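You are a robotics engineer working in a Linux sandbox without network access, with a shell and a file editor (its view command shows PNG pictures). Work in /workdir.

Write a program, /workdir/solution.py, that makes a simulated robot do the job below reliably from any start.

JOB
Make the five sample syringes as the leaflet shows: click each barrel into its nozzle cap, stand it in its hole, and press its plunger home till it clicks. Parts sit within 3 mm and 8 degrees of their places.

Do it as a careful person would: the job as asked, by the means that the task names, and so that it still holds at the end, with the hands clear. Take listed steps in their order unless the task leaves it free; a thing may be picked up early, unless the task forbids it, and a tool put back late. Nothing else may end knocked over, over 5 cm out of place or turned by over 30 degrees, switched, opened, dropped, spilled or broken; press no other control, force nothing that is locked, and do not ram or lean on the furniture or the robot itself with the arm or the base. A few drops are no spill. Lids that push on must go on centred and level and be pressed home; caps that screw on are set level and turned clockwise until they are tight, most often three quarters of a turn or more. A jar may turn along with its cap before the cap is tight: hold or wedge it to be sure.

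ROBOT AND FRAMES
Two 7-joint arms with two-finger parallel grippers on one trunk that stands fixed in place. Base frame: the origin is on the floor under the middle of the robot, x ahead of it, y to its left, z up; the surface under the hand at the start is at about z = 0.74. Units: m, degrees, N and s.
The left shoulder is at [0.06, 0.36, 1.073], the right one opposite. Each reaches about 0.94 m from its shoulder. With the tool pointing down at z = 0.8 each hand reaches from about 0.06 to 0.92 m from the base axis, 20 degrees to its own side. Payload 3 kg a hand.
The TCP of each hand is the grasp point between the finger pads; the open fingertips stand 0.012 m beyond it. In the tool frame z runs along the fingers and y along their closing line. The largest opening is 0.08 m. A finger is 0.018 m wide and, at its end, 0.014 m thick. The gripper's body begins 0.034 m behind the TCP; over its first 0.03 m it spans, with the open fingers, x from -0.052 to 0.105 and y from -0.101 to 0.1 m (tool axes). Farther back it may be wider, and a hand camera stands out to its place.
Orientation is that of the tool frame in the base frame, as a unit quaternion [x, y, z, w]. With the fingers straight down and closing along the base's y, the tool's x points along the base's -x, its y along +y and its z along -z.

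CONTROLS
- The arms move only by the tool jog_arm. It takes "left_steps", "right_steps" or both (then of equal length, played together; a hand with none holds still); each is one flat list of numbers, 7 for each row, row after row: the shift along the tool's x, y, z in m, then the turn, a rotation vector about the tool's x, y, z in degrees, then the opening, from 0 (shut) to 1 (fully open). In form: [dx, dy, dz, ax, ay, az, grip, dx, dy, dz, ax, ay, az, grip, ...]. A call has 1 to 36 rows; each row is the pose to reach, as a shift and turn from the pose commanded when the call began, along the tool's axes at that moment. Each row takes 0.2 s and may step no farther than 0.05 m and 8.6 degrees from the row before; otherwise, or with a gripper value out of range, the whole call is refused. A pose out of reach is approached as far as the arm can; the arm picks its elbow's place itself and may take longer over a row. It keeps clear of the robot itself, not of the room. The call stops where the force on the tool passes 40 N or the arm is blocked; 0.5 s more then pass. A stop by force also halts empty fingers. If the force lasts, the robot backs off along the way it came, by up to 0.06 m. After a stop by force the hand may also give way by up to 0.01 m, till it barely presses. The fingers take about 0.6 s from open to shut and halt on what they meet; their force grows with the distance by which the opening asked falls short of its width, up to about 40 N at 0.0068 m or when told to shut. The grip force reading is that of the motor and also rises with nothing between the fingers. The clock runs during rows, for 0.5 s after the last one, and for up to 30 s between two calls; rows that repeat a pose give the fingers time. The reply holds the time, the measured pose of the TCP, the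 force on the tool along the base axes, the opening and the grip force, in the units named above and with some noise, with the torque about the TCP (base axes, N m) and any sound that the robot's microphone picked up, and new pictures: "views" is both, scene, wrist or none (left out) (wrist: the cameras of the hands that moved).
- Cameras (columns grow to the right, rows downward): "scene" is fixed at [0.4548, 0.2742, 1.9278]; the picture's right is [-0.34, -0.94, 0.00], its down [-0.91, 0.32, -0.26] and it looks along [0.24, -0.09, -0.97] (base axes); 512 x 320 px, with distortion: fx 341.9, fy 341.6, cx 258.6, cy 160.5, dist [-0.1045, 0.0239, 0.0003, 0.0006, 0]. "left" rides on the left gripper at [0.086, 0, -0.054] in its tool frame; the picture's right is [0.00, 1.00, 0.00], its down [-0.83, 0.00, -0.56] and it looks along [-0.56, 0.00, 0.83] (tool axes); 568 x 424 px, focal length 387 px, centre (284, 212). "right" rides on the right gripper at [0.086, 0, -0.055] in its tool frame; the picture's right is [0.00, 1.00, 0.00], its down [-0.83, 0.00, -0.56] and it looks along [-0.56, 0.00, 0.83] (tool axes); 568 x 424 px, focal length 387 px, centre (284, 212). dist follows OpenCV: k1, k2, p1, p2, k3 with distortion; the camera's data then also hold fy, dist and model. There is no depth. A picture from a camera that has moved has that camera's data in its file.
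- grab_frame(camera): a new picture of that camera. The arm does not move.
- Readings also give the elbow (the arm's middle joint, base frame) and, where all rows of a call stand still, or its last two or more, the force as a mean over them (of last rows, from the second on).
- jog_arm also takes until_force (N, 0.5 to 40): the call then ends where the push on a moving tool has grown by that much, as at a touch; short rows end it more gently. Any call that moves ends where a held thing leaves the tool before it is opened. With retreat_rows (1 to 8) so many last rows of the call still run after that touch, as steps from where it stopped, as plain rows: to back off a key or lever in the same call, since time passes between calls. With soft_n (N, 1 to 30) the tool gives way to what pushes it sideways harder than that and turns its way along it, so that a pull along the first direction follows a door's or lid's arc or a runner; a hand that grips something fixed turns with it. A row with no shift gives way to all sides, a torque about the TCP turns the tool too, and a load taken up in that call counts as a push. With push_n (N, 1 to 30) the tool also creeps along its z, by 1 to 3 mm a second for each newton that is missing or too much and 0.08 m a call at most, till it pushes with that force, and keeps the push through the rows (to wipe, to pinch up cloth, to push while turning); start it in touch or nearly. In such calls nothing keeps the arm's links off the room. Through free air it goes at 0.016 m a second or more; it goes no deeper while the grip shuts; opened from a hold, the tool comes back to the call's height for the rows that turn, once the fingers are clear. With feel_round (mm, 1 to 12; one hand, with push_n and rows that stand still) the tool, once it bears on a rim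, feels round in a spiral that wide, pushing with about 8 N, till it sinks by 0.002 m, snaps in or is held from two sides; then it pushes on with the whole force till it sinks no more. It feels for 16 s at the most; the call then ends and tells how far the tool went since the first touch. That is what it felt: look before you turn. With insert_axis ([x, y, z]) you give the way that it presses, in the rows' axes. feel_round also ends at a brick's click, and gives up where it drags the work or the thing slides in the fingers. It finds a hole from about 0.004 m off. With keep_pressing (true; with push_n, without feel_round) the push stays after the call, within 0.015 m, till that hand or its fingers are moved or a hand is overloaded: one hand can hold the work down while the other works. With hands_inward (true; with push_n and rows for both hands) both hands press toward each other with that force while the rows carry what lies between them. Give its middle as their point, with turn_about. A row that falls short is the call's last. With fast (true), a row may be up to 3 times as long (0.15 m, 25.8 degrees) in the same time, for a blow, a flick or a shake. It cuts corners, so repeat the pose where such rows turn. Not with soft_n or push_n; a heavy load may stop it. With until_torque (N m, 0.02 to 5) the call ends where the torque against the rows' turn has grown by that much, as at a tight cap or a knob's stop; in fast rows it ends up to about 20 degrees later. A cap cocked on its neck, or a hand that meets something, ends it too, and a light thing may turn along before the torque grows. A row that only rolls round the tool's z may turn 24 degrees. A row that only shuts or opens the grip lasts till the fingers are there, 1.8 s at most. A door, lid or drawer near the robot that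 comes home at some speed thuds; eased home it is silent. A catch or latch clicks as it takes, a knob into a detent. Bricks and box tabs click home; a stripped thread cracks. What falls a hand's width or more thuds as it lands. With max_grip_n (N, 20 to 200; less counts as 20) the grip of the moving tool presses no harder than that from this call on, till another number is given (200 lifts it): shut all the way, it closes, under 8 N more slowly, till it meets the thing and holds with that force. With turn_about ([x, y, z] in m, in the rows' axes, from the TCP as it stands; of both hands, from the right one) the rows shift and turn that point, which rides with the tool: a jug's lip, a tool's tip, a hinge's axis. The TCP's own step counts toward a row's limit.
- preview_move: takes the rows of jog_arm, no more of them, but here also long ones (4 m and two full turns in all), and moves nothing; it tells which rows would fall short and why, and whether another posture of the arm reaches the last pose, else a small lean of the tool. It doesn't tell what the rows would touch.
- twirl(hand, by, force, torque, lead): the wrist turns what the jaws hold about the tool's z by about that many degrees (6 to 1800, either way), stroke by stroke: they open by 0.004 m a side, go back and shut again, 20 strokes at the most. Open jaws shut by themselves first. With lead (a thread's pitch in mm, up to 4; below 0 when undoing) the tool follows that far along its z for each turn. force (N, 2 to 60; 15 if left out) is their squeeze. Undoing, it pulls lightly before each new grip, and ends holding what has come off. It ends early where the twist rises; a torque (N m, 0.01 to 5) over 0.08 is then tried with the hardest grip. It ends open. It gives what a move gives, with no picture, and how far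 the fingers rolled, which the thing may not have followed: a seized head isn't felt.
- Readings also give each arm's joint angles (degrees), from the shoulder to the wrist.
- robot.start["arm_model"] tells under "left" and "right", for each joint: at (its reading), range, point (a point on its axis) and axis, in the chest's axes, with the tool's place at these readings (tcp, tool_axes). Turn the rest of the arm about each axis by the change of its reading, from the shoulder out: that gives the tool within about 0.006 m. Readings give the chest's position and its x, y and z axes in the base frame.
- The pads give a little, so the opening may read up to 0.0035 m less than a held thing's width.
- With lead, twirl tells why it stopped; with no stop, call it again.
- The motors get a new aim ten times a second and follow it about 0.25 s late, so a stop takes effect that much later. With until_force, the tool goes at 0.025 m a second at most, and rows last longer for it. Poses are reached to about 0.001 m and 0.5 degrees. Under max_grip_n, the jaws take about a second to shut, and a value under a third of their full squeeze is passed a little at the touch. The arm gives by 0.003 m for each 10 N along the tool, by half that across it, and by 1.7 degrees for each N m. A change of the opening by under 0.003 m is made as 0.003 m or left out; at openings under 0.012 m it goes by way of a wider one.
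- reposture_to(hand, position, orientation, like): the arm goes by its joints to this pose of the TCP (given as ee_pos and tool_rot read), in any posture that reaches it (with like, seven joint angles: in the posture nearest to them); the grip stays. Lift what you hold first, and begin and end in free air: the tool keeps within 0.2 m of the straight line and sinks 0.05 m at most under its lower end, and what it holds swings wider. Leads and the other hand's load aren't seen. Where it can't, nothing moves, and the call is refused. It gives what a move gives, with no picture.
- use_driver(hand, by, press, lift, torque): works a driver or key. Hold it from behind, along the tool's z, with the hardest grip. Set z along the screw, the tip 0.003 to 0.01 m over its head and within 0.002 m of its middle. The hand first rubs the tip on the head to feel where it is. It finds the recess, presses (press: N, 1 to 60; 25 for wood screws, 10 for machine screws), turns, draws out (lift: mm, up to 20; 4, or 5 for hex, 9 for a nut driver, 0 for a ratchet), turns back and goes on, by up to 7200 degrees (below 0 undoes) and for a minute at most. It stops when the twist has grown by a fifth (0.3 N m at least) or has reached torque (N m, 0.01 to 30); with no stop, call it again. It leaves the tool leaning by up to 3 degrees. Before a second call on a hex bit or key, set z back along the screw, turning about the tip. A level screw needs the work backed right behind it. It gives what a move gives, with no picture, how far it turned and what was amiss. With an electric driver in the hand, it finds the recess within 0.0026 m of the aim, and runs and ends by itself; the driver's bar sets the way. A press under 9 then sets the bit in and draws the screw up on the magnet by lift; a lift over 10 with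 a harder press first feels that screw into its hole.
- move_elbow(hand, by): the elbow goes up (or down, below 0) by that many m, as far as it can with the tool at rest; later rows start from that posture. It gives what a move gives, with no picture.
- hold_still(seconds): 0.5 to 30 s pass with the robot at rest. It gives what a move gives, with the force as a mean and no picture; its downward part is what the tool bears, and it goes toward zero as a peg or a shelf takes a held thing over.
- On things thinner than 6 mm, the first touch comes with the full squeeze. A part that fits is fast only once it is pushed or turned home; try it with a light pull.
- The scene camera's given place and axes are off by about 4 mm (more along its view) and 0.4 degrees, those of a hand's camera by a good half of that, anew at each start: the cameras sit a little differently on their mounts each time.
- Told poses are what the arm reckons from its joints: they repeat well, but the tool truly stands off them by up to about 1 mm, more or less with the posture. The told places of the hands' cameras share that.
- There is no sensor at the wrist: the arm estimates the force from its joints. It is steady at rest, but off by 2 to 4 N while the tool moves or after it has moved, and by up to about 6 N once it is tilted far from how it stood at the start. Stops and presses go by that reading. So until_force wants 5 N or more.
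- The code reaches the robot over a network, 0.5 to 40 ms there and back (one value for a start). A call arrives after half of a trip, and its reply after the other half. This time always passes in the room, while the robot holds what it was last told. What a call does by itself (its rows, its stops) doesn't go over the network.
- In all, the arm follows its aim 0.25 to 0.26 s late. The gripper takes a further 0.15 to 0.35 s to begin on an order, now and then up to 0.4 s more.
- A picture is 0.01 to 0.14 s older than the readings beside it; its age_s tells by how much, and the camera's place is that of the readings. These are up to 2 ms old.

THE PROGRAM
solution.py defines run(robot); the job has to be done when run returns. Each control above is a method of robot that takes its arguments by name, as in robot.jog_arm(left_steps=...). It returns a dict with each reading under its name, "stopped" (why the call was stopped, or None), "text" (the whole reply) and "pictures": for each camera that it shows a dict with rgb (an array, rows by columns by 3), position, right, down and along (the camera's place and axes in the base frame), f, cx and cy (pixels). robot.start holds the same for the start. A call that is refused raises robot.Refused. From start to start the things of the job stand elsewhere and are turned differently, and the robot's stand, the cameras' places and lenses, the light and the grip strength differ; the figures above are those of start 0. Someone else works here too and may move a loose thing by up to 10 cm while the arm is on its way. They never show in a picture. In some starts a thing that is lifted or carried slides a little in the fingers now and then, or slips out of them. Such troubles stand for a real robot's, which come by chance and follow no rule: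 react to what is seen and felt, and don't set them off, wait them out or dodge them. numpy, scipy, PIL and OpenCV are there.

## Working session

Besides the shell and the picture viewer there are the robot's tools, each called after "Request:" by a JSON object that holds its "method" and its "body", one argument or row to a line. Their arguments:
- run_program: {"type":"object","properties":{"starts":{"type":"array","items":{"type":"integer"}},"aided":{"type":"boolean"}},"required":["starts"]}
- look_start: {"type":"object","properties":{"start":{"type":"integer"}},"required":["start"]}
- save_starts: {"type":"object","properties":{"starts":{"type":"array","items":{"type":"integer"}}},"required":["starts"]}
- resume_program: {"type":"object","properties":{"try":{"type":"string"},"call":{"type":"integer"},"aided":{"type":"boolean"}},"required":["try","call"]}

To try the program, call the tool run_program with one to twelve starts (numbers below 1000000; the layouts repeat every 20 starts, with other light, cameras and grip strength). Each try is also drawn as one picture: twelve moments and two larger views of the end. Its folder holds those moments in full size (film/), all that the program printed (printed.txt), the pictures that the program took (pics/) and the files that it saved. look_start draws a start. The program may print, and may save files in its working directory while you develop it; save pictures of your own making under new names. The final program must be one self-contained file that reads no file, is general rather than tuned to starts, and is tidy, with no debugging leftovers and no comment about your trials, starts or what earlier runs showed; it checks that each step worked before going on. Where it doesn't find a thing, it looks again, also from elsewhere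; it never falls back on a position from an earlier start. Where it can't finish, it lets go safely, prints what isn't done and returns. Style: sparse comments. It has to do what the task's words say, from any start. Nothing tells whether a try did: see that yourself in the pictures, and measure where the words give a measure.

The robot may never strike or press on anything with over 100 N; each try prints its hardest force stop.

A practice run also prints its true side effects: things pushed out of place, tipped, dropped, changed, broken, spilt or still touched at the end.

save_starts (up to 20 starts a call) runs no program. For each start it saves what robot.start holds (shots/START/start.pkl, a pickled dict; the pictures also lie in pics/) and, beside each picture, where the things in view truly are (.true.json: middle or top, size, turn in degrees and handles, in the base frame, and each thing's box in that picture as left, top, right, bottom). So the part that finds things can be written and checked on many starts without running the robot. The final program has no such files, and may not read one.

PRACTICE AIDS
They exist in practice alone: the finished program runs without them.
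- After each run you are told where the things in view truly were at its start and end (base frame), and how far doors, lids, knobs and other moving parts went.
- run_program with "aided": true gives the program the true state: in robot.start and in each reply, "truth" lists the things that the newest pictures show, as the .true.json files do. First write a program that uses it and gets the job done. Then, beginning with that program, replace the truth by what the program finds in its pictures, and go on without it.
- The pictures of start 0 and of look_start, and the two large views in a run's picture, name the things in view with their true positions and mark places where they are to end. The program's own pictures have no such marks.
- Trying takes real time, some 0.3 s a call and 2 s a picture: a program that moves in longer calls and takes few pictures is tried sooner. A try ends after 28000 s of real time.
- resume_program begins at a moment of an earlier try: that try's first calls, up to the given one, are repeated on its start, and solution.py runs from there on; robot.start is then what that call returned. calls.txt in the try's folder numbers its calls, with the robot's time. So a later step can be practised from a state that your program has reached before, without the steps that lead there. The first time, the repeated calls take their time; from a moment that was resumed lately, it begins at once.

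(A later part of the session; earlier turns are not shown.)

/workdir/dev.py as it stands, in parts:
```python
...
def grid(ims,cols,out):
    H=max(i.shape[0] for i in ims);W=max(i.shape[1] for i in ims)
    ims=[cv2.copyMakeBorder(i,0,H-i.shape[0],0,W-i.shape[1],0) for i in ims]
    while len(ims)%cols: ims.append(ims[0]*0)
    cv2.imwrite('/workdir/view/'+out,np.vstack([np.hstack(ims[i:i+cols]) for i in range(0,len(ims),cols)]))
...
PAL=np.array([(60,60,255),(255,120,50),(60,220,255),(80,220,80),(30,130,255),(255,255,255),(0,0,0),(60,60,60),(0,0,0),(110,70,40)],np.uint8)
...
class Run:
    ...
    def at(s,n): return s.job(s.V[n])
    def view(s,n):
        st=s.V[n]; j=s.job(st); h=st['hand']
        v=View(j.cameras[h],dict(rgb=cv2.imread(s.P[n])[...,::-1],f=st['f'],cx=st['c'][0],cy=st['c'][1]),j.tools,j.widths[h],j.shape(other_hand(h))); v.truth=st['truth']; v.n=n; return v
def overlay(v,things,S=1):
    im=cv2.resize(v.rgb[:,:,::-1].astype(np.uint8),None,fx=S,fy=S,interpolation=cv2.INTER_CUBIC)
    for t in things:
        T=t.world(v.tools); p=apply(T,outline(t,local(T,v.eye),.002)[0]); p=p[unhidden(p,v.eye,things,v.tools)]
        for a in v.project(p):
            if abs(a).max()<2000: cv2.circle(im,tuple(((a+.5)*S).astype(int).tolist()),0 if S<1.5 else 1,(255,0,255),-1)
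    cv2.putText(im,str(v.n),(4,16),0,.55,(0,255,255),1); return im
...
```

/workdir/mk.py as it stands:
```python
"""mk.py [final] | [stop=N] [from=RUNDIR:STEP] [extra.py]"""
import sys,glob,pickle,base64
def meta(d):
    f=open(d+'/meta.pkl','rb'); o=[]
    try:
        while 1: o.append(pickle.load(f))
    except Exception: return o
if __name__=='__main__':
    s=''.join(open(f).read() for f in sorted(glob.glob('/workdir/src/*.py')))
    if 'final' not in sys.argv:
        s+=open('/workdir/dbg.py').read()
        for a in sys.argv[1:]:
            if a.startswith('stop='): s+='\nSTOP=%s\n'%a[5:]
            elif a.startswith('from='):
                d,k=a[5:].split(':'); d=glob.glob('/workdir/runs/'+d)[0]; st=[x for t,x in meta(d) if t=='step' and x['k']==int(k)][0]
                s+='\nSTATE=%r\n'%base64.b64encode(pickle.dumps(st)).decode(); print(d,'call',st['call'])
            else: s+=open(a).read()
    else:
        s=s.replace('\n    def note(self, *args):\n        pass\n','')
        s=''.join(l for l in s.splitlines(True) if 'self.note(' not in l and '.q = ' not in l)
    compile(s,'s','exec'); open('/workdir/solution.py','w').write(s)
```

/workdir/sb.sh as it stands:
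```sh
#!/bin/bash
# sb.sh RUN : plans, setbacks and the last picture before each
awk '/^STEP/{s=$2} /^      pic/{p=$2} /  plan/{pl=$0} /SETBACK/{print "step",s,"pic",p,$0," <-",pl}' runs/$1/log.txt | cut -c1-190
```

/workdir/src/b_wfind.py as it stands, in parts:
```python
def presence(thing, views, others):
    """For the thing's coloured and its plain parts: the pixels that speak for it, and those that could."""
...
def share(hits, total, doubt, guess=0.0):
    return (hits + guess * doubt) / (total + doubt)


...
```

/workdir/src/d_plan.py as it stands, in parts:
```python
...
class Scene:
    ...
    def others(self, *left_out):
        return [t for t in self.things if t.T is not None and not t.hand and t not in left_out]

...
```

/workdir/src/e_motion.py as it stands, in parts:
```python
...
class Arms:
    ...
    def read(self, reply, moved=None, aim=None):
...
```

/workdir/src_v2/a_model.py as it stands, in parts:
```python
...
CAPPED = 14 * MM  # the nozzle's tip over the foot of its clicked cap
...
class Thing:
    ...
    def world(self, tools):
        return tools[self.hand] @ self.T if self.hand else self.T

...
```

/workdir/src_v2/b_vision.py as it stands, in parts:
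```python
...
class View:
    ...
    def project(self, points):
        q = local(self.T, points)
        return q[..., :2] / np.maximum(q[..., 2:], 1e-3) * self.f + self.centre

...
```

Request:
{"method": "run_program", "body": {
  "starts": [201,202,203,205,207,209,210,211,212,216,219,218],
  "aided": true
}}

```text
start 201: the program ran to its end; ended at 1100 s after 739 calls; force stops 0; side effects: none; picture: runs/018_start201/film.png
truly, at the start (base frame, m): nozzle cap middle [0.631, 0.442, 0.753], turned 113.0 degrees; nozzle cap middle [0.596, 0.048, 0.753], turned -117.0 degrees; nozzle cap middle [0.601, 0.335, 0.753], turned 153.0 degrees; nozzle cap middle [0.853, 0.406, 0.753], turned 73.0 degrees; nozzle cap middle [0.672, -0.073, 0.753], turned -137.0 degrees; five millilitre barrel middle [0.772, 0.643, 0.749], turned 2.0 degrees; plunger middle [0.744, 0.047, 0.779], turned 0.0 degrees; ten millilitre barrel middle [0.602, 0.386, 0.751], turned -81.0 degrees; plunger middle [0.763, -0.321, 0.8], turned -98.0 degrees; twenty millilitre barrel middle [0.609, 0.279, 0.753], turned -86.0 degrees; plunger middle [0.67, -0.32, 0.795], turned 26.0 degrees; thirty millilitre barrel middle [0.651, 0.636, 0.755], turned 58.0 degrees; plunger middle [0.646, -0.204, 0.799], turned 106.0 degrees; sixty millilitre barrel middle [0.783, 0.289, 0.757], turned 116.0 degrees; plunger middle [0.759, -0.427, 0.808], turned -158.0 degrees; cap holder middle [0.65, 0.1, 0.749], turned -90.0 degrees
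truly, at the end (base frame, m): nozzle cap middle [0.78, 0.208, 0.757], turned 136.0 degrees; nozzle cap middle [0.779, 0.154, 0.757], turned -101.0 degrees; nozzle cap middle [0.78, 0.1, 0.757], turned -167.0 degrees; nozzle cap middle [0.78, 0.046, 0.757], turned 37.0 degrees; nozzle cap middle [0.78, -0.008, 0.757], turned -125.0 degrees; five millilitre barrel middle [0.78, 0.208, 0.797], turned -175.0 degrees; plunger middle [0.78, 0.208, 0.812], turned -67.0 degrees; ten millilitre barrel middle [0.78, 0.154, 0.81], turned -135.0 degrees; plunger middle [0.78, 0.154, 0.825], turned -30.0 degrees; twenty millilitre barrel middle [0.78, 0.1, 0.813], turned -134.0 degrees; plunger middle [0.78, 0.1, 0.828], turned 60.0 degrees; thirty millilitre barrel middle [0.78, 0.046, 0.817], turned -161.0 degrees; plunger middle [0.78, 0.046, 0.832], turned 94.0 degrees; sixty millilitre barrel middle [0.78, -0.008, 0.826], turned -167.0 degrees; plunger middle [0.78, -0.008, 0.841], turned -112.0 degrees
All five syringes are made.
steps 37 calls 739 pics 120 clock 1100.3 cpu 110

start 202: the program ran to its end; ended at 1170 s after 755 calls; force stops 0; side effects: none; picture: runs/018_start202/film.png
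truly, at the start (base frame, m): nozzle cap middle [0.589, -0.114, 0.753], turned -22.0 degrees; nozzle cap middle [0.607, -0.151, 0.753], turned -84.0 degrees; nozzle cap middle [0.851, 0.012, 0.753], turned 44.0 degrees; nozzle cap middle [0.801, 0.124, 0.753], turned -119.0 degrees; nozzle cap middle [0.784, 0.003, 0.753], turned -163.0 degrees; five millilitre barrel middle [0.886, 0.472, 0.749], turned 118.0 degrees; plunger middle [0.654, -0.118, 0.779], turned -47.0 degrees; ten millilitre barrel middle [0.577, 0.264, 0.751], turned 7.0 degrees; plunger middle [0.752, -0.365, 0.8], turned -94.0 degrees; twenty millilitre barrel middle [0.673, 0.082, 0.753], turned 165.0 degrees; plunger middle [0.649, -0.241, 0.795], turned -56.0 degrees; thirty millilitre barrel middle [0.649, 0.15, 0.759], turned -166.0 degrees; plunger middle [0.642, -0.496, 0.799], turned 5.0 degrees; sixty millilitre barrel middle [0.807, 0.333, 0.757], turned 38.0 degrees; plunger middle [0.52, -0.155, 0.808], turned -74.0 degrees; plunger holder middle [0.76, -0.257, 0.757], turned -94.0 degrees
truly, at the end (base frame, m): nozzle cap middle [0.73, 0.158, 0.757], turned -11.0 degrees; nozzle cap middle [0.729, 0.104, 0.757], turned -24.0 degrees; nozzle cap middle [0.73, 0.05, 0.757], turned 56.0 degrees; nozzle cap middle [0.73, -0.004, 0.757], turned -119.0 degrees; nozzle cap middle [0.73, -0.058, 0.757], turned -126.0 degrees; five millilitre barrel middle [0.73, 0.158, 0.797], turned -175.0 degrees; plunger middle [0.73, 0.158, 0.812], turned 134.0 degrees; ten millilitre barrel middle [0.73, 0.104, 0.81], turned -150.0 degrees; plunger middle [0.73, 0.104, 0.825], turned -29.0 degrees; twenty millilitre barrel middle [0.73, 0.05, 0.813], turned -138.0 degrees; plunger middle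 [0.73, 0.05, 0.828], turned -123.0 degrees; thirty millilitre barrel middle [0.73, -0.004, 0.817], turned 126.0 degrees; plunger middle [0.73, -0.004, 0.832], turned -37.0 degrees; sixty millilitre barrel middle [0.73, -0.058, 0.826], turned -158.0 degrees; plunger middle [0.73, -0.058, 0.841], turned 165.0 degrees; barrel holder middle [0.68, 0.385, 0.758], turned -90.0 degrees
All five syringes are made.
steps 38 calls 755 pics 122 clock 1170.0 cpu 127

start 203: the program ran to its end; ended at 1234 s after 809 calls; force stops 0; side effects: none; picture: runs/018_start203/film.png
truly, at the start (base frame, m): nozzle cap middle [0.535, 0.314, 0.753], turned -88.0 degrees; nozzle cap middle [0.612, 0.254, 0.753], turned -173.0 degrees; nozzle cap middle [0.659, 0.009, 0.753], turned -18.0 degrees; nozzle cap middle [0.559, 0.315, 0.753], turned 18.0 degrees; nozzle cap middle [0.652, 0.212, 0.753], turned -60.0 degrees; five millilitre barrel middle [0.734, 0.298, 0.749], turned -88.0 degrees; plunger middle [0.767, -0.24, 0.779], turned -24.0 degrees; ten millilitre barrel middle [0.583, 0.447, 0.751], turned 37.0 degrees; plunger middle [0.68, -0.343, 0.8], turned -90.0 degrees; twenty millilitre barrel middle [0.602, 0.297, 0.753], turned -46.0 degrees; plunger middle [0.669, 0.092, 0.795], turned -18.0 degrees; thirty millilitre barrel middle [0.678, 0.633, 0.755], turned -56.0 degrees; plunger middle [0.6, -0.37, 0.799], turned -163.0 degrees; sixty millilitre barrel middle [0.803, 0.499, 0.757], turned -52.0 degrees; plunger middle [0.588, -0.152, 0.808], turned 163.0 degrees; plunger holder middle [0.68, -0.235, 0.757], turned -90.0 degrees
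truly, at the end (base frame, m): nozzle cap middle [0.73, 0.208, 0.757], turned -112.0 degrees; nozzle cap middle [0.73, 0.154, 0.757], turned -149.0 degrees; nozzle cap middle [0.73, 0.1, 0.757], turned -150.0 degrees; nozzle cap middle [0.73, 0.046, 0.757], turned 85.0 degrees; nozzle cap middle [0.73, -0.008, 0.757], turned 13.0 degrees; five millilitre barrel middle [0.73, 0.208, 0.797], turned -62.0 degrees; plunger middle [0.73, 0.208, 0.812], turned -47.0 degrees; ten millilitre barrel middle [0.73, 0.154, 0.81], turned -173.0 degrees; plunger middle [0.73, 0.154, 0.825], turned -153.0 degrees; twenty millilitre barrel middle [0.73, 0.1, 0.813], turned -132.0 degrees; plunger middle [0.73, 0.1, 0.828], turned -87.0 degrees; thirty millilitre barrel middle [0.73, 0.046, 0.817], turned -157.0 degrees; plunger middle [0.73, 0.046, 0.832], turned 128.0 degrees; sixty millilitre barrel middle [0.73, -0.008, 0.826], turned -117.0 degrees; plunger middle [0.73, -0.008, 0.841], turned 44.0 degrees; barrel holder middle [0.68, 0.435, 0.758], turned -90.0 degrees
Trying again: the 30 ml barrel slipped out of the fingers.
All five syringes are made.
steps 41 calls 809 pics 132 clock 1233.6 cpu 130

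start 205: the program ran to its end; ended at 1311 s after 830 calls; force stops 0; side effects: none; picture: runs/018_start205/film.png
truly, at the start (base frame, m): nozzle cap middle [0.658, -0.1, 0.753], turned 109.0 degrees; nozzle cap middle [0.67, 0.018, 0.753], turned 117.0 degrees; nozzle cap middle [0.654, 0.108, 0.753], turned 166.0 degrees; nozzle cap middle [0.565, 0.307, 0.753], turned -106.0 degrees; nozzle cap middle [0.533, -0.095, 0.753], turned -111.0 degrees; five millilitre barrel middle [0.778, 0.438, 0.749], turned -71.0 degrees; plunger middle [0.768, -0.1, 0.779], turned -65.0 degrees; ten millilitre barrel middle [0.749, 0.32, 0.751], turned -144.0 degrees; plunger middle [0.674, -0.376, 0.8], turned -89.0 degrees; twenty millilitre barrel middle [0.606, 0.39, 0.753], turned 50.0 degrees; plunger middle [0.69, -0.462, 0.795], turned 85.0 degrees; thirty millilitre barrel middle [0.809, 0.206, 0.755], turned -127.0 degrees; plunger middle [0.596, -0.172, 0.799], turned 158.0 degrees; sixty millilitre barrel middle [0.593, 0.234, 0.757], turned -37.0 degrees; plunger middle [0.6, -0.459, 0.808], turned 31.0 degrees; plunger holder middle [0.672, -0.268, 0.757], turned -89.0 degrees
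truly, at the end (base frame, m): nozzle cap middle [0.73, 0.158, 0.757], turned -165.0 degrees; nozzle cap middle [0.729, 0.104, 0.757], turned 130.0 degrees; nozzle cap middle [0.73, 0.05, 0.757], turned 130.0 degrees; nozzle cap middle [0.73, -0.004, 0.757], turned -22.0 degrees; nozzle cap middle [0.73, -0.058, 0.757], turned -53.0 degrees; five millilitre barrel middle [0.73, 0.158, 0.797], turned -142.0 degrees; plunger middle [0.73, 0.158, 0.812], turned 110.0 degrees; ten millilitre barrel middle [0.73, 0.104, 0.81], turned -137.0 degrees; plunger middle [0.73, 0.104, 0.825], turned -1.0 degrees; twenty millilitre barrel middle [0.73, 0.05, 0.813], turned -175.0 degrees; plunger middle [0.73, 0.05, 0.828], turned 19.0 degrees; thirty millilitre barrel middle [0.73, -0.004, 0.817], turned -107.0 degrees; plunger middle [0.73, -0.004, 0.832], turned 84.0 degrees; sixty millilitre barrel middle [0.73, -0.058, 0.826], turned -152.0 degrees; plunger middle [0.73, -0.058, 0.841], turned -45.0 degrees; barrel holder middle [0.68, 0.385, 0.758], turned -90.0 degrees
All five syringes are made.
steps 43 calls 828 pics 132 clock 1310.6 cpu 175

start 207: the program ran to its end; ended at 1102 s after 733 calls; force stops 0; side effects: none; picture: runs/018_start207/film.png
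truly, at the start (base frame, m): nozzle cap middle [0.623, 0.167, 0.753], turned 96.0 degrees; nozzle cap middle [0.514, 0.055, 0.753], turned 114.0 degrees; nozzle cap middle [0.661, 0.034, 0.753], turned -113.0 degrees; nozzle cap middle [0.795, -0.022, 0.753], turned 75.0 degrees; nozzle cap middle [0.527, 0.063, 0.753], turned -52.0 degrees; five millilitre barrel middle [0.769, 0.125, 0.749], turned -144.0 degrees; plunger middle [0.749, -0.5, 0.779], turned 97.0 degrees; ten millilitre barrel middle [0.848, 0.382, 0.751], turned 173.0 degrees; plunger middle [0.674, -0.474, 0.8], turned -94.0 degrees; twenty millilitre barrel middle [0.602, 0.453, 0.753], turned 114.0 degrees; plunger middle [0.624, -0.549, 0.795], turned -13.0 degrees; thirty millilitre barrel middle [0.812, 0.209, 0.755], turned -157.0 degrees; plunger middle [0.575, -0.481, 0.799], turned 120.0 degrees; sixty millilitre barrel middle [0.566, 0.164, 0.757], turned -176.0 degrees; plunger middle [0.559, -0.275, 0.808], turned -81.0 degrees; barrel holder middle [0.68, 0.285, 0.758], turned -90.0 degrees
truly, at the end (base frame, m): nozzle cap middle [0.73, 0.058, 0.757], turned 96.0 degrees; nozzle cap middle [0.73, 0.004, 0.757], turned -161.0 degrees; nozzle cap middle [0.73, -0.05, 0.757], turned -102.0 degrees; nozzle cap middle [0.73, -0.104, 0.757], turned 50.0 degrees; nozzle cap middle [0.73, -0.158, 0.757], turned 103.0 degrees; five millilitre barrel middle [0.73, 0.058, 0.797], turned 129.0 degrees; plunger middle [0.73, 0.058, 0.812], turned 177.0 degrees; ten millilitre barrel middle [0.73, 0.004, 0.81], turned -137.0 degrees; plunger middle [0.73, 0.004, 0.825], turned 147.0 degrees; twenty millilitre barrel middle [0.73, -0.05, 0.813], turned -151.0 degrees; plunger middle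 [0.73, -0.05, 0.828], turned -60.0 degrees; thirty millilitre barrel middle [0.73, -0.104, 0.817], turned 180.0 degrees; plunger middle [0.73, -0.104, 0.832], turned -134.0 degrees; sixty millilitre barrel middle [0.73, -0.158, 0.826], turned -7.0 degrees; plunger middle [0.73, -0.158, 0.841], turned 166.0 degrees; plunger holder middle [0.681, -0.366, 0.757], turned -94.0 degrees
All five syringes are made.
steps 37 calls 733 pics 118 clock 1101.6 cpu 113

start 209: the program ran to its end; ended at 1146 s after 779 calls; force stops 0; side effects: none; picture: runs/018_start209/film.png
truly, at the start (base frame, m): nozzle cap middle [0.739, -0.06, 0.753], turned 129.0 degrees; nozzle cap middle [0.74, 0.13, 0.753], turned -68.0 degrees; nozzle cap middle [0.609, 0.162, 0.753], turned -120.0 degrees; nozzle cap middle [0.713, -0.021, 0.753], turned 81.0 degrees; nozzle cap middle [0.838, -0.075, 0.753], turned -119.0 degrees; five millilitre barrel middle [0.81, 0.534, 0.749], turned -93.0 degrees; plunger middle [0.648, -0.273, 0.779], turned 48.0 degrees; ten millilitre barrel middle [0.83, 0.39, 0.751], turned 160.0 degrees; plunger middle [0.724, -0.439, 0.8], turned -91.0 degrees; twenty millilitre barrel middle [0.824, 0.233, 0.753], turned 117.0 degrees; plunger middle [0.916, -0.37, 0.795], turned 91.0 degrees; thirty millilitre barrel middle [0.612, 0.358, 0.755], turned -114.0 degrees; plunger middle [0.704, -0.18, 0.799], turned 129.0 degrees; sixty millilitre barrel middle [0.651, 0.482, 0.757], turned -66.0 degrees; plunger middle [0.807, -0.216, 0.808], turned 63.0 degrees; barrel holder middle [0.73, 0.335, 0.758], turned -90.0 degrees
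truly, at the end (base frame, m): nozzle cap middle [0.78, 0.108, 0.757], turned 82.0 degrees; nozzle cap middle [0.779, 0.054, 0.757], turned -79.0 degrees; nozzle cap middle [0.78, 0.0, 0.757], turned -47.0 degrees; nozzle cap middle [0.78, -0.054, 0.757], turned 45.0 degrees; nozzle cap middle [0.78, -0.108, 0.757], turned -144.0 degrees; five millilitre barrel middle [0.78, 0.108, 0.797], turned -136.0 degrees; plunger middle [0.78, 0.108, 0.812], turned 12.0 degrees; ten millilitre barrel middle [0.78, 0.054, 0.81], turned -137.0 degrees; plunger middle [0.78, 0.054, 0.825], turned -123.0 degrees; twenty millilitre barrel middle [0.78, 0.0, 0.813], turned -159.0 degrees; plunger middle [0.78, 0.0, 0.828], turned 157.0 degrees; thirty millilitre barrel middle [0.78, -0.054, 0.817], turned -150.0 degrees; plunger middle [0.78, -0.054, 0.832], turned -164.0 degrees; sixty millilitre barrel middle [0.78, -0.108, 0.826], turned -148.0 degrees; plunger middle [0.78, -0.108, 0.841], turned 18.0 degrees
All five syringes are made.
steps 39 calls 776 pics 123 clock 1145.8 cpu 112

start 210: the program ran to its end; ended at 1111 s after 733 calls; force stops 0; side effects: none; picture: runs/018_start210/film.png
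truly, at the start (base frame, m): nozzle cap middle [0.607, 0.209, 0.753], turned 120.0 degrees; nozzle cap middle [0.592, -0.326, 0.753], turned -151.0 degrees; nozzle cap middle [0.675, 0.294, 0.753], turned -98.0 degrees; nozzle cap middle [0.824, 0.018, 0.753], turned -85.0 degrees; nozzle cap middle [0.714, -0.074, 0.753], turned 98.0 degrees; five millilitre barrel middle [0.717, 0.133, 0.749], turned -15.0 degrees; plunger middle [0.619, -0.108, 0.779], turned 176.0 degrees; ten millilitre barrel middle [0.792, 0.241, 0.751], turned -173.0 degrees; plunger middle [0.697, -0.375, 0.8], turned -86.0 degrees; twenty millilitre barrel middle [0.846, 0.461, 0.753], turned 19.0 degrees; plunger middle [0.806, -0.496, 0.795], turned 140.0 degrees; thirty millilitre barrel middle [0.646, 0.445, 0.755], turned -171.0 degrees; plunger middle [0.82, -0.389, 0.799], turned -28.0 degrees; sixty millilitre barrel middle [0.669, 0.537, 0.757], turned 88.0 degrees; plunger middle [0.829, -0.176, 0.808], turned 126.0 degrees; plunger holder middle [0.69, -0.267, 0.757], turned -86.0 degrees
truly, at the end (base frame, m): nozzle cap middle [0.779, 0.158, 0.757], turned 144.0 degrees; nozzle cap middle [0.78, 0.104, 0.757], turned -166.0 degrees; nozzle cap middle [0.78, 0.05, 0.757], turned -50.0 degrees; nozzle cap middle [0.78, -0.004, 0.757], turned -132.0 degrees; nozzle cap middle [0.78, -0.058, 0.757], turned 63.0 degrees; five millilitre barrel middle [0.78, 0.158, 0.797], turned -122.0 degrees; plunger middle [0.78, 0.158, 0.812], turned 140.0 degrees; ten millilitre barrel middle [0.78, 0.104, 0.81], turned -50.0 degrees; plunger middle [0.78, 0.104, 0.825], turned -90.0 degrees; twenty millilitre barrel middle [0.78, 0.05, 0.813], turned -150.0 degrees; plunger middle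 [0.78, 0.05, 0.828], turned 166.0 degrees; thirty millilitre barrel middle [0.78, -0.004, 0.817], turned -142.0 degrees; plunger middle [0.78, -0.004, 0.832], turned 68.0 degrees; sixty millilitre barrel middle [0.78, -0.058, 0.826], turned -161.0 degrees; plunger middle [0.78, -0.058, 0.841], turned 101.0 degrees
All five syringes are made.
steps 37 calls 730 pics 117 clock 1111.0 cpu 115

start 211: the program ran to its end; ended at 1371 s after 860 calls; force stops 0; side effects: none; picture: runs/018_start211/film.png
truly, at the start (base frame, m): nozzle cap middle [0.616, 0.348, 0.753], turned -115.0 degrees; nozzle cap middle [0.53, 0.221, 0.753], turned 78.0 degrees; nozzle cap middle [0.682, 0.023, 0.753], turned 56.0 degrees; nozzle cap middle [0.725, 0.34, 0.748], turned 178.0 degrees; nozzle cap middle [0.64, 0.013, 0.753], turned -4.0 degrees; five millilitre barrel middle [0.57, 0.35, 0.749], turned 7.0 degrees; plunger middle [0.642, -0.414, 0.779], turned 77.0 degrees; ten millilitre barrel middle [0.587, 0.395, 0.751], turned 69.0 degrees; plunger middle [0.668, -0.299, 0.8], turned -70.0 degrees; twenty millilitre barrel middle [0.787, 0.152, 0.753], turned -158.0 degrees; plunger middle [0.68, 0.135, 0.795], turned -7.0 degrees; thirty millilitre barrel middle [0.802, 0.569, 0.755], turned 167.0 degrees; plunger middle [0.82, -0.389, 0.799], turned 138.0 degrees; sixty millilitre barrel middle [0.768, 0.426, 0.757], turned 173.0 degrees; plunger middle [0.841, -0.187, 0.808], turned -130.0 degrees; cap holder middle [0.6, 0.15, 0.749], turned -90.0 degrees
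truly, at the end (base frame, m): nozzle cap middle [0.73, 0.258, 0.757], turned -107.0 degrees; nozzle cap middle [0.73, 0.204, 0.757], turned 162.0 degrees; nozzle cap middle [0.73, 0.15, 0.757], turned -2.0 degrees; nozzle cap middle [0.73, 0.096, 0.757], turned -16.0 degrees; nozzle cap middle [0.73, 0.042, 0.757], turned 79.0 degrees; five millilitre barrel middle [0.73, 0.258, 0.797], turned -164.0 degrees; plunger middle [0.73, 0.258, 0.812], turned 86.0 degrees; ten millilitre barrel middle [0.731, 0.204, 0.81], turned 90.0 degrees; plunger middle [0.731, 0.204, 0.825], turned -125.0 degrees; twenty millilitre barrel middle [0.73, 0.15, 0.813], turned 152.0 degrees; plunger middle [0.73, 0.15, 0.828], turned 31.0 degrees; thirty millilitre barrel middle [0.73, 0.096, 0.817], turned 141.0 degrees; plunger middle [0.73, 0.096, 0.832], turned -148.0 degrees; sixty millilitre barrel middle [0.73, 0.042, 0.826], turned -79.0 degrees; plunger middle [0.73, 0.042, 0.841], turned -124.0 degrees; barrel holder middle [0.68, 0.485, 0.758], turned -90.0 degrees
All five syringes are made.
steps 45 calls 860 pics 137 clock 1370.6 cpu 175

start 212: the program ran to its end; ended at 1105 s after 723 calls; force stops 0; side effects: none; picture: runs/018_start212/film.png
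truly, at the start (base frame, m): nozzle cap middle [0.544, 0.321, 0.753], turned -39.0 degrees; nozzle cap middle [0.786, -0.075, 0.753], turned -37.0 degrees; nozzle cap middle [0.627, 0.047, 0.753], turned -86.0 degrees; nozzle cap middle [0.586, 0.339, 0.753], turned -164.0 degrees; nozzle cap middle [0.63, 0.235, 0.753], turned -138.0 degrees; five millilitre barrel middle [0.608, 0.299, 0.749], turned 93.0 degrees; plunger middle [0.588, -0.325, 0.779], turned 6.0 degrees; ten millilitre barrel middle [0.579, 0.454, 0.751], turned 160.0 degrees; plunger middle [0.645, -0.357, 0.8], turned -93.0 degrees; twenty millilitre barrel middle [0.853, 0.369, 0.753], turned -12.0 degrees; plunger middle [0.68, 0.042, 0.795], turned 58.0 degrees; thirty millilitre barrel middle [0.807, 0.621, 0.755], turned -8.0 degrees; plunger middle [0.57, -0.248, 0.799], turned -117.0 degrees; sixty millilitre barrel middle [0.654, 0.662, 0.757], turned -41.0 degrees; plunger middle [0.828, -0.336, 0.808], turned -86.0 degrees; plunger holder middle [0.65, -0.25, 0.757], turned -93.0 degrees
truly, at the end (base frame, m): nozzle cap middle [0.73, 0.208, 0.757], turned -19.0 degrees; nozzle cap middle [0.73, 0.154, 0.757], turned -80.0 degrees; nozzle cap middle [0.729, 0.1, 0.757], turned -156.0 degrees; nozzle cap middle [0.73, 0.046, 0.757], turned -151.0 degrees; nozzle cap middle [0.73, -0.008, 0.757], turned -29.0 degrees; five millilitre barrel middle [0.73, 0.208, 0.797], turned 175.0 degrees; plunger middle [0.73, 0.208, 0.812], turned -51.0 degrees; ten millilitre barrel middle [0.73, 0.154, 0.81], turned -144.0 degrees; plunger middle [0.73, 0.154, 0.825], turned -130.0 degrees; twenty millilitre barrel middle [0.73, 0.1, 0.813], turned 176.0 degrees; plunger middle [0.73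, 0.1, 0.828], turned 102.0 degrees; thirty millilitre barrel middle [0.73, 0.046, 0.817], turned 163.0 degrees; plunger middle [0.73, 0.046, 0.832], turned 140.0 degrees; sixty millilitre barrel middle [0.73, -0.008, 0.826], turned -57.0 degrees; plunger middle [0.73, -0.008, 0.841], turned -73.0 degrees; barrel holder middle [0.684, 0.419, 0.758], turned -90.0 degrees
All five syringes are made.
steps 35 calls 723 pics 117 clock 1105.4 cpu 111

start 216: the program ran to its end; ended at 1388 s after 879 calls; force stops 0; side effects: none; picture: runs/018_start216/film.png
truly, at the start (base frame, m): nozzle cap middle [0.57, 0.303, 0.753], turned 149.0 degrees; nozzle cap middle [0.639, -0.229, 0.753], turned 46.0 degrees; nozzle cap middle [0.657, 0.123, 0.747], turned -122.0 degrees; nozzle cap middle [0.827, 0.137, 0.753], turned -47.0 degrees; nozzle cap middle [0.66, 0.058, 0.753], turned 96.0 degrees; five millilitre barrel middle [0.783, -0.003, 0.749], turned -147.0 degrees; plunger middle [0.533, -0.089, 0.779], turned -153.0 degrees; ten millilitre barrel middle [0.672, 0.161, 0.751], turned 179.0 degrees; plunger middle [0.776, -0.322, 0.8], turned -98.0 degrees; twenty millilitre barrel middle [0.746, 0.329, 0.753], turned -15.0 degrees; plunger middle [0.55, -0.319, 0.795], turned -22.0 degrees; thirty millilitre barrel middle [0.59, 0.237, 0.755], turned 129.0 degrees; plunger middle [0.703, -0.14, 0.799], turned -75.0 degrees; sixty millilitre barrel middle [0.826, 0.262, 0.757], turned -172.0 degrees; plunger middle [0.628, -0.408, 0.808], turned -129.0 degrees; barrel holder middle [0.68, 0.385, 0.758], turned -90.0 degrees
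truly, at the end (base frame, m): nozzle cap middle [0.73, 0.158, 0.757], turned 153.0 degrees; nozzle cap middle [0.73, 0.104, 0.757], turned 21.0 degrees; nozzle cap middle [0.73, 0.05, 0.757], turned 66.0 degrees; nozzle cap middle [0.73, -0.004, 0.757], turned -35.0 degrees; nozzle cap middle [0.73, -0.058, 0.757], turned 132.0 degrees; five millilitre barrel middle [0.73, 0.158, 0.797], turned 8.0 degrees; plunger middle [0.73, 0.158, 0.812], turned 120.0 degrees; ten millilitre barrel middle [0.73, 0.104, 0.81], turned -133.0 degrees; plunger middle [0.73, 0.104, 0.825], turned -28.0 degrees; twenty millilitre barrel middle [0.73, 0.05, 0.813], turned -150.0 degrees; plunger middle [0.73, 0.05, 0.828], turned -139.0 degrees; thirty millilitre barrel middle [0.73, -0.004, 0.817], turned -176.0 degrees; plunger middle [0.73, -0.004, 0.832], turned -80.0 degrees; sixty millilitre barrel middle [0.73, -0.058, 0.826], turned -151.0 degrees; plunger middle [0.73, -0.058, 0.841], turned 140.0 degrees; barrel holder middle [0.68, 0.385, 0.758], turned -90.0 degrees
Trying again: the 20 ml cap is the other way round.
All five syringes are made.
steps 47 calls 879 pics 139 clock 1387.7 cpu 181

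start 219: the program ran to its end; ended at 1413 s after 962 calls; force stops 0; side effects: none; picture: runs/018_start219/film.png
truly, at the start (base frame, m): nozzle cap middle [0.777, -0.15, 0.753], turned -111.0 degrees; nozzle cap middle [0.684, -0.106, 0.753], turned 117.0 degrees; nozzle cap middle [0.726, 0.141, 0.753], turned -106.0 degrees; nozzle cap middle [0.632, 0.401, 0.753], turned 66.0 degrees; nozzle cap middle [0.609, 0.231, 0.753], turned -118.0 degrees; five millilitre barrel middle [0.744, 0.067, 0.779], turned -165.0 degrees; plunger middle [0.608, -0.173, 0.779], turned 21.0 degrees; ten millilitre barrel middle [0.667, 0.393, 0.766], turned -131.0 degrees; plunger middle [0.691, -0.386, 0.8], turned -90.0 degrees; twenty millilitre barrel middle [0.672, 0.263, 0.753], turned 23.0 degrees; plunger middle [0.832, -0.21, 0.795], turned -101.0 degrees; thirty millilitre barrel middle [0.653, 0.58, 0.755], turned 174.0 degrees; plunger middle [0.622, -0.275, 0.799], turned 153.0 degrees; sixty millilitre barrel middle [0.82, 0.323, 0.757], turned -1.0 degrees; plunger middle [0.725, -0.054, 0.808], turned 98.0 degrees; plunger holder middle [0.69, -0.278, 0.757], turned -90.0 degrees
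truly, at the end (base frame, m): nozzle cap middle [0.78, 0.158, 0.757], turned -117.0 degrees; nozzle cap middle [0.78, 0.104, 0.757], turned 46.0 degrees; nozzle cap middle [0.78, 0.05, 0.757], turned -97.0 degrees; nozzle cap middle [0.78, -0.004, 0.757], turned 113.0 degrees; nozzle cap middle [0.649, 0.606, 0.755], turned 92.0 degrees; five millilitre barrel middle [0.78, 0.158, 0.797], turned -112.0 degrees; plunger middle [0.78, 0.158, 0.812], turned -7.0 degrees; ten millilitre barrel middle [0.78, 0.104, 0.81], turned -171.0 degrees; plunger middle [0.78, 0.104, 0.825], turned -94.0 degrees; twenty millilitre barrel middle [0.78, 0.05, 0.813], turned -132.0 degrees; plunger middle [0.78, 0.05, 0.828], turned -90.0 degrees; thirty millilitre barrel middle [0.78, -0.004, 0.817], turned -150.0 degrees; plunger middle [0.78, -0.004, 0.832], turned 106.0 degrees; sixty millilitre barrel middle [0.719, 0.606, 0.757], turned -89.0 degrees; plunger middle [0.725, -0.054, 0.808], turned 98.0 degrees
Trying again: the 60 ml cap did not stay on the nozzle.
Trying again: the 60 ml cap is not where it was.
Trying again: the 60 ml cap met something on its way down.
Trying again: the 60 ml cap met something on its way down.
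Trying again: the 60 ml cap met something on its way down.
Trying again: the 60 ml cap met something on its way down.
Trying again: the 60 ml cap met something on its way down.
Trying again: the 60 ml cap met something on its way down.
Trying again: the 60 ml cap met something on its way down.
Trying again: the 60 ml cap met something on its way down.
Trying again: the 60 ml cap met something on its way down.
Trying again: the 60 ml cap met something on its way down.
Trying again: the 60 ml cap met something on its way down.
Trying again: the 60 ml cap met something on its way down.
Trying again: the 60 ml cap met something on its way down.
Trying again: the 60 ml barrel is not where it was.
Not done: the 60 ml syringe.
steps 53 calls 961 pics 161 clock 1413.2 cpu 143

start 218: the program ran to its end; ended at 1229 s after 792 calls; force stops 0; side effects: none; picture: runs/018_start218/film.png
truly, at the start (base frame, m): nozzle cap middle [0.544, 0.393, 0.753], turned -123.0 degrees; nozzle cap middle [0.673, 0.038, 0.753], turned -168.0 degrees; nozzle cap middle [0.672, 0.262, 0.753], turned -145.0 degrees; nozzle cap middle [0.537, 0.056, 0.753], turned -135.0 degrees; five millilitre barrel middle [0.752, 0.326, 0.749], turned 96.0 degrees; plunger middle [0.754, -0.193, 0.779], turned -124.0 degrees; ten millilitre barrel middle [0.758, 0.367, 0.751], turned 122.0 degrees; plunger middle [0.68, -0.293, 0.8], turned -90.0 degrees; twenty millilitre barrel middle [0.734, 0.416, 0.761], turned 95.0 degrees; plunger middle [0.55, -0.024, 0.795], turned 85.0 degrees; thirty millilitre barrel middle [0.754, 0.495, 0.755], turned -4.0 degrees; plunger middle [0.613, -0.237, 0.799], turned -164.0 degrees; sixty millilitre barrel middle [0.782, 0.645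, 0.757], turned 28.0 degrees; plunger middle [0.829, -0.12, 0.808], turned -146.0 degrees; barrel holder middle [0.63, 0.507, 0.758], turned -80.0 degrees; plunger holder middle [0.68, -0.185, 0.757], turned -90.0 degrees
truly, at the end (base frame, m): nozzle cap middle [0.73, 0.258, 0.757], turned -125.0 degrees; nozzle cap middle [0.73, 0.204, 0.757], turned -83.0 degrees; nozzle cap middle [0.73, 0.15, 0.757], turned -132.0 degrees; nozzle cap middle [0.73, 0.096, 0.757], turned -60.0 degrees; nozzle cap middle [0.73, 0.042, 0.757], turned -61.0 degrees; five millilitre barrel middle [0.73, 0.258, 0.797], turned 64.0 degrees; plunger middle [0.73, 0.258, 0.812], turned -161.0 degrees; ten millilitre barrel middle [0.73, 0.204, 0.81], turned -90.0 degrees; plunger middle [0.73, 0.204, 0.825], turned -165.0 degrees; twenty millilitre barrel middle [0.731, 0.15, 0.813], turned 132.0 degrees; plunger middle [0.731, 0.15, 0.828], turned 29.0 degrees; thirty millilitre barrel middle [0.73, 0.096, 0.817], turned -41.0 degrees; plunger middle [0.73, 0.096, 0.832], turned -146.0 degrees; sixty millilitre barrel middle [0.73, 0.042, 0.826], turned -141.0 degrees; plunger middle [0.73, 0.042, 0.841], turned -148.0 degrees; barrel holder middle [0.63, 0.507, 0.758], turned -80.0 degrees
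Trying again: the 10 ml barrel is not where it was.
Trying again: the 10 ml plunger is not where it was.
All five syringes are made.
steps 41 calls 792 pics 129 clock 1228.6 cpu 146
```

```bash
cd /workdir && export OMP_NUM_THREADS=1 && ./sb.sh 018_start219 | head -5; ./sb.sh 018_start216; ./sb.sh 018_start218; n=$(grep -n "did not stay" runs/018_start219/log.txt | cut -d: -f1); sed -n $((n-22)),$((n+85))p runs/018_start219/log.txt | cut -c1-170
```

```text
step 14 pic 92   SETBACK the 60 ml cap did not stay on the nozzle  <-   plan 2.8 60 ml barrel left 55 [0.82 0.32 0.76] 
step 15 pic 96   SETBACK the 60 ml cap is not where it was  <-   plan 2.8 60 ml barrel left 55 [0.82 0.32 0.76] 
step 25 pic 134   SETBACK the 60 ml cap met something on its way down  <-   plan 1.1 60 ml cap left 106 [0.82 0.51 0.76] [0.66 0.61]
step 26 pic 134   SETBACK the 60 ml cap met something on its way down  <-   plan 1.1 60 ml cap left 106 [0.82 0.51 0.76] [0.66 0.61]
step 27 pic 134   SETBACK the 60 ml cap met something on its way down  <-   plan 1.1 60 ml cap left 106 [0.82 0.51 0.76] [0.66 0.61]
step 23 pic 93   SETBACK the 20 ml cap is the other way round  <-   plan 1.0 20 ml cap left 106 [0.66 0.12 0.75] [0.61 0.58]
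step 5 pic 34   SETBACK the 10 ml barrel is not where it was  <-   plan 1.2 30 ml barrel left 55 [0.75 0.5  0.76] 
step 32 pic 113   SETBACK the 10 ml plunger is not where it was  <-   plan 0.2 30 ml plunger left 20 [ 0.61 -0.24  0.8 ] 
      pic 90 right
      c444 rep r [477.9 102.4 912.6] F [-0.4, 1.1, -3.2] w 0.0796   
      c445 rep r [571.5  92.  846.9] F [-0.8, -0.7, -4.0] w 0.0796   
      pic 91 right
  hold 60 ml barrel q 0.80 foot [ 1.34  0.17 -0.3 ] ang -0.1 y -0.1
  line 60 ml barrel 60 ml cap [89, 90, 91] corr [-0.04 -0.1  -0.32] foot [ 1.33  0.17 -0.31] target [609.24 231.93 740.1 ] [-0.  0.]
      c448 jog l [610.3 233.8 891.4] F [-0.2, 0.6, -1.6] w 0.0296   
      c449 jog l [609.6 233.6 887.5] F [0.9, 0.0, -1.2] w 0.0296   
      c450 jog l [609.5 233.6 891.2] F [0.5, 1.1, -1.6] w 0.0296   
      c451 jog l [609.3 233.3 887.4] F [0.3, 0.2, -0.6] w 0.0296   
      c452 jog l [609.5 233.1 891.4] F [0.3, -0.2, -1.9] w 0.0296   
      c453 jog l [609.6 233.2 887.7] F [0.9, 0.7, -2.1] w 0.0296   
      c454 jog l [609.9 233.3 891.2] F [0.5, 0.1, -1.6] w 0.0296   
      c455 jog l [610.1 233.4 887.4] F [0.9, -0.4, -0.8] w 0.0296   
  aligned [0.29 0.53 1.66] [ 0.01 -0.28]
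      c456 jog l [610.1 233.3 883.4] F [0.8, -0.8, 1.6] w 0.0296 6  
      c457 jog l [611.1 234.  874. ] F [0.5, 1.5, 1.9] w 0.0296 22 snap stopped in row 14 (left hand): the force on the tool changed by as much as was asked; the commande
  push 22 snap
      c459 jog l [610.2 233.6 888.5] F [0.1, 0.2, -3.4] w 0.0296   
      c460 jog l [609.7 233.4 912.8] F [-0.6, -0.7, -3.1] w 0.0296   
      c461 rep r [575.8  46.4 925.2] F [-1.1, -0.2, -4.3] w 0.0796   
      pic 92 right
  SETBACK the 60 ml cap did not stay on the nozzle
STEP 15 call 463 clock 672.8 cpu 86 held 60 ml barrel
      c464 rep r [ 419.7 -420.5 1100.4] F [1.4, 0.2, -2.9] w 0.0796   
      c465 rep l [610.2 233.4 916.3] F [0.5, -0.2, -1.6] w 0.0296   
      pic 93 left
  hold 60 ml barrel q 0.73 foot [ 1.65  0.32 -1.87] ang 1.6 y -0.4
      c468 jog l [611.3 235.3 902.6] F [1.3, -1.2, -2.8] w 0.0296 8  
      c469 jog l [611.1 235.2 895.1] F [1.3, -0.9, -3.0] w 0.0296 8  
      pic 94 left
      c472 rep r [571.7  92.1 936.8] F [0.4, -2.6, -5.1] w 0.0796   
      c473 rep r [571.5  91.8 846.3] F [-0.9, -1.0, -4.5] w 0.0796   
      pic 95 right
      c476 rep r [490.1  99.5 896.4] F [0.7, -0.6, -3.6] w 0.0796   
      c477 rep r [468.9 269.3 846.1] F [1.8, 0.0, -3.6] w 0.0796   
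      pic 96 right
  hold 60 ml barrel q 0.65 foot [ 1.53  0.21 -0.88] ang 0.5 y -0.2
  line 60 ml barrel 60 ml cap [94, 95, 96] corr [-2.17 -3.37  0.9 ] foot [ 1.63  0.16 -0.81] target [608.21 229.97 740.37] [-0. -0.]
  SETBACK the 60 ml cap is not where it was
STEP 16 call 479 clock 694.2 cpu 87 held 60 ml barrel
      pic 97 left
  hold 60 ml barrel q 0.77 foot [ 1.64  0.26 -2.2 ] ang 2.0 y -0.3
      c482 rep r [430.7 210.3 896.9] F [2.2, -0.1, -1.8] w 0.0796   
      c483 rep r [ 419.7 -419.8 1099.6] F [1.4, 1.4, -3.4] w 0.0796   
      c484 jog l [611.4 235.4 912.9] F [0.6, -0.2, -2.2] w 0.0296   
      c485 rep l [694.2 387.3 894.5] F [0.1, -0.1, -2.2] w 0.0296   
      c486 rep l [719.7 576.2 915.4] F [-0.6, -1.6, -1.3] w 0.0296   
      c487 rep l [720.4 576.5 825.8] F [0.1, -0.3, -2.0] w 0.0296   
      pic 98 left
  hold 60 ml barrel q 0.87 foot [ 1.65  0.1  -0.45] ang -0.1 y -0.1
      c490 jog l [719.8 576.  785.7] F [0.5, 0.9, -1.1] w 0.0296 6  
      c491 jog l [720.2 575.8 772.9] F [-1.3, 0.7, -1.4] w 0.0296 6  
      c492 jog l [720.  576.  766.3] F [0.1, -0.5, 0.8] w 0.0296 6  
      c493 jog l [720.  576.1 765.8] F [0.1, -0.6, -0.9] w 0.0536   
      c494 jog l [720.5 576.  780.1] F [-0.3, -1.2, -1.2] w 0.0536   
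      c495 jog l [719.4 576.2 822.8] F [-0.2, 0.5, -2.8] w 0.0536   
      c496 jog l [719.4 576.6 822.9] F [-0.4, 0.8, -2.3] w 0.0796   
      c497 rep l [744.6 568.1 917.1] F [-2.1, -1.6, -1.6] w 0.0796   
      pic 99 left
STEP 17 call 499 clock 725.7 cpu 90 held None
      c500 rep l [ 646.9  160.  1048.8] F [-0.8, 0.3, -0.1] w 0.0796   
      pic 100 left
      c503 rep l [ 647.1  319.4 1048.9] F [-0.8, -0.8, 0.0] w 0.0796   
      pic 101 left
      c506 rep l [ 813.7  306.7 1047.8] F [-1.0, -0.3, -1.5] w 0.0796   
      pic 102 left
      c509 rep l [ 813.4  146.3 1047.4] F [-2.0, -2.0, -1.1] w 0.0796   
      pic 103 left
      c512 rep l [ 553.7  160.2 1007.1] F [-1.2, -1.4, -0.4] w 0.0796   
      pic 104 left
      c515 rep l [ 553.4  320.5 1006.5] F [-1.6, -0.8, -1.6] w 0.0796   
      pic 105 left
      c518 rep l [ 699.8  208.2 1025.6] F [-0.9, 0.7, -1.6] w 0.0796   
      pic 106 left
      c521 rep l [ 700.2   50.  1025.7] F [-0.2, -0.5, 0.3] w 0.0796   
      pic 107 left
      c524 rep l [ 699.7  271.5 1026. ] F [-1.3, -2.6, -1.3] w 0.0796   
      pic 108 left
      c527 rep l [ 699.7  432.  1026. ] F [-1.6, -0.9, 0.1] w 0.0796   
      pic 109 left
STEP 18 call 529 clock 763.8 cpu 92 held None
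  plan 0.4 30 ml barrel left -90 [0.65 0.58 0.76] [0.68 0.49]
      c530 rep l [666.  558.4 914.5] F [-0.8, -2.3, 1.7] w 0.0796   
      pic 110 left
      c533 rep l [650.2 550.8 820.9] F [-1.1, -1.0, -1.3] w 0.0796   
      pic 111 left
      c536 jog l [650.2 550.8 821.1] F [-1.0, -1.1, -1.1] w 0.0326   
      c537 jog l [650.7 551.2 781.2] F [-0.9, -0.4, -0.9] w 0.0326 8  
      c538 jog l [651.4 551.6 768.1] F [-0.9, 0.3, -0.7] w 0.0326 8  
      c539 jog l [650.5 551.4 759.8] F [-1.8, -0.4, -0.6] w 0.0326 8  
      c540 jog l [650.5 551.4 759.8] F [-2.1, -0.3, -0.5] w 0.0241   
      c541 jog l [650.5 551.4 774.6] F [-1.1, -1.5, -2.4] w 0.0241   
      c542 jog l [650.7 551.2 816.7] F [-0.9, 0.3, -0.2] w 0.0241   
STEP 19 call 542 clock 792.2 cpu 102 held 30 ml barrel
      pic 112 left
  hold 30 ml barrel q 0.78 foot [ 0.19 -0.23 -0.17] ang 0.5 y 0.2
      c545 rep l [642.6 556.7 820.9] F [0.3, -1.3, 0.2] w 0.0241   
      c546 rep l [633.8 560.3 824. ] F [-1.4, -0.9, 0.0] w 0.0241   
      pic 113 left
  hold 30 ml barrel q 0.75 foot [ 0.02 -0.14  0.29] ang 0.7 y 0.1
      c549 jog l [634.1 561.2 783.6] F [-0.9, -1.4, 0.0] w 0.0241 6  
      c550 jog l [634.2 561.3 766.4] F [-1.6, -0.1, 0.9] w 0.0241 6  
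      c551 jog l [634.3 561.2 759.7] F [-1.6, -0.4, 3.5] w 0.0241 6  
      c552 jog l [634.1 561.1 758.7] F [-1.1, 0.2, 0.9] w 0.0481   
      c553 jog l [633.9 561.4 773.4] F [-0.9, -0.3, 0.0] w 0.0481   
      c554 jog l [634.1 560.9 815.2] F [-1.2, -1.5, -0.6] w 0.0481   
      c555 jog l [634.1 560.8 815.2] F [-1.3, -1.5, -0.5] w 0.0801   
```

```bash
cd /workdir && export OMP_NUM_THREADS=1 && cat > x1.py <<'E'
from dev import *
R=Run('018_start219'); o=[]
for n in (92,96):
    v=R.view(n); j=R.at(n); o+=[overlay(v,j.scene.known),PAL[v.surfaces]]
v=R.view(92); j=R.at(92); b=j.by['60 ml barrel']; cap=j.by['60 ml cap']
c=b.at(b.world(j.tools)); c.rods=[(z0 - CAPPED, z1 - CAPPED, r, s) for z0, z1, r, s in cap.rods]
print(presence(c,[v],j.scene.others(cap))); uv=v.project(c.place); print(uv, v.camera.gain)
u,w=uv.astype(int); print(cv2.cvtColor(v.rgb[w:w+1,u-12:u+13:3]/255,cv2.COLOR_RGB2HSV)[0].T)
grid(o,2,'a.png')
E
python x1.py
```

```text
[[258.   0.]
 [676.   0.]]
[283.6  210.67] [1.3  1.16 1.  ]
[[219.59  11.03  33.73  37.21  39.53  40.69  38.31  32.49 336.19]
 [  0.39   0.52   0.74   0.68   0.6    0.61   0.67   0.69   0.24]
 [  0.59   0.87   1.     1.     1.     1.     1.     1.     0.63]]
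```

View /workdir/view/a.png

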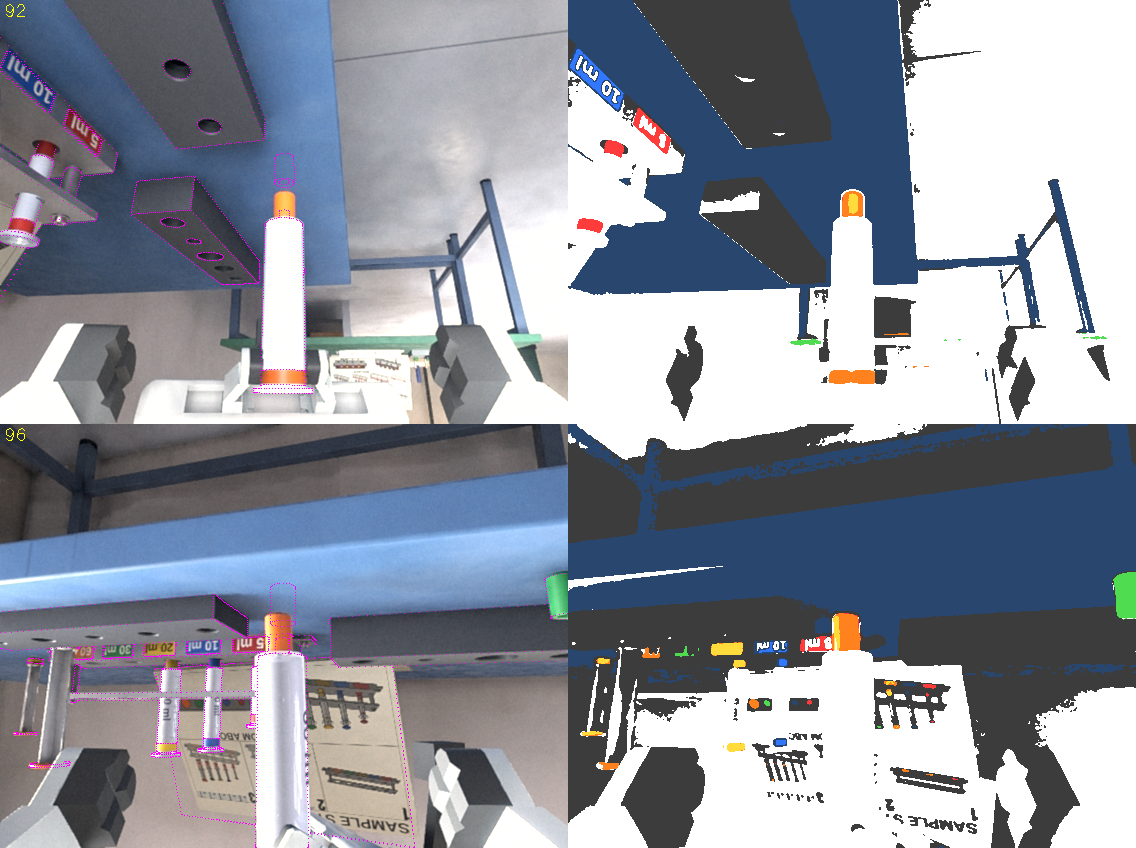

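```bash
cd /workdir && export OMP_NUM_THREADS=1 && cat > tcap.py <<'E'
from dev import *
import re
res=[]
for d in sorted(glob.glob('runs/01[4578]*')):
    R=Run(d[5:]); L=open(d+'/log.txt').read()
    for m in re.finditer(r'line (\d+ ml) barrel \d+ ml cap(?:(?!STEP).)*?push 22(?:(?!STEP).)*?pic (\d+)',L,re.S):
        n=int(m[2]); v=R.view(n); j=R.at(n); b=j.by[m[1]+' barrel']; cap=j.by[m[1]+' cap']
        c=b.at(b.world(j.tools)); c.rods=[(z0 - CAPPED, z1 - CAPPED, r, s) for z0, z1, r, s in cap.rods]
        P=presence(c,[v],j.scene.others(cap)+[b])[:,0]; u,w=v.project(c.place).astype(int)
        res.append((share(*P,20),d[5:],n,m[1],P[1],cv2.imread(R.P[n])[w,u,::-1],v.camera.gain))
res.sort(key=lambda r:r[0])
for r in res[:14]: print('%.2f'%r[0],*r[1:])
print(len(res),np.percentile([r[0] for r in res],[10,50,90]))
E
python tcap.py
```

```text
0.52 018_start219 92 60 ml 475.0 [255 175 102] [1.3  1.16 1.  ]
0.63 014_start8 67 60 ml 462.0 [221 170 167] [1.05 1.03 1.  ]
0.70 018_start202 62 30 ml 444.0 [ 41 110  71] [1.1  1.07 1.  ]
0.72 018_start219 76 10 ml 417.0 [ 51 115 249] [1.3  1.16 1.  ]
0.73 015_start16 99 30 ml 341.0 [29 90 51] [1.02 1.04 1.  ]
0.74 014_start10 46 10 ml 420.0 [ 32  70 148] [1.11 1.04 1.  ]
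0.75 018_start202 42 20 ml 438.0 [235 196  56] [1.1  1.07 1.  ]
0.75 018_start202 79 10 ml 397.0 [ 37  72 159] [1.1  1.07 1.  ]
0.76 018_start216 47 10 ml 399.0 [18 44 98] [1.13 1.08 1.  ]
0.76 017_start115 67 5 ml 350.0 [163  48  52] [1.18 1.1  1.  ]
0.76 018_start205 63 20 ml 430.0 [213 188  53] [1.23 1.13 1.  ]
0.76 017_start100 24 10 ml 400.0 [ 33  70 152] [1.14 1.09 1.  ]
0.77 015_start3 113 10 ml 400.0 [ 38  79 169] [1.09 1.09 1.  ]
0.77 017_start113 44 60 ml 466.0 [153  74  31] [1.04 1.02 1.  ]
167 [0.78 0.88 0.94]
```

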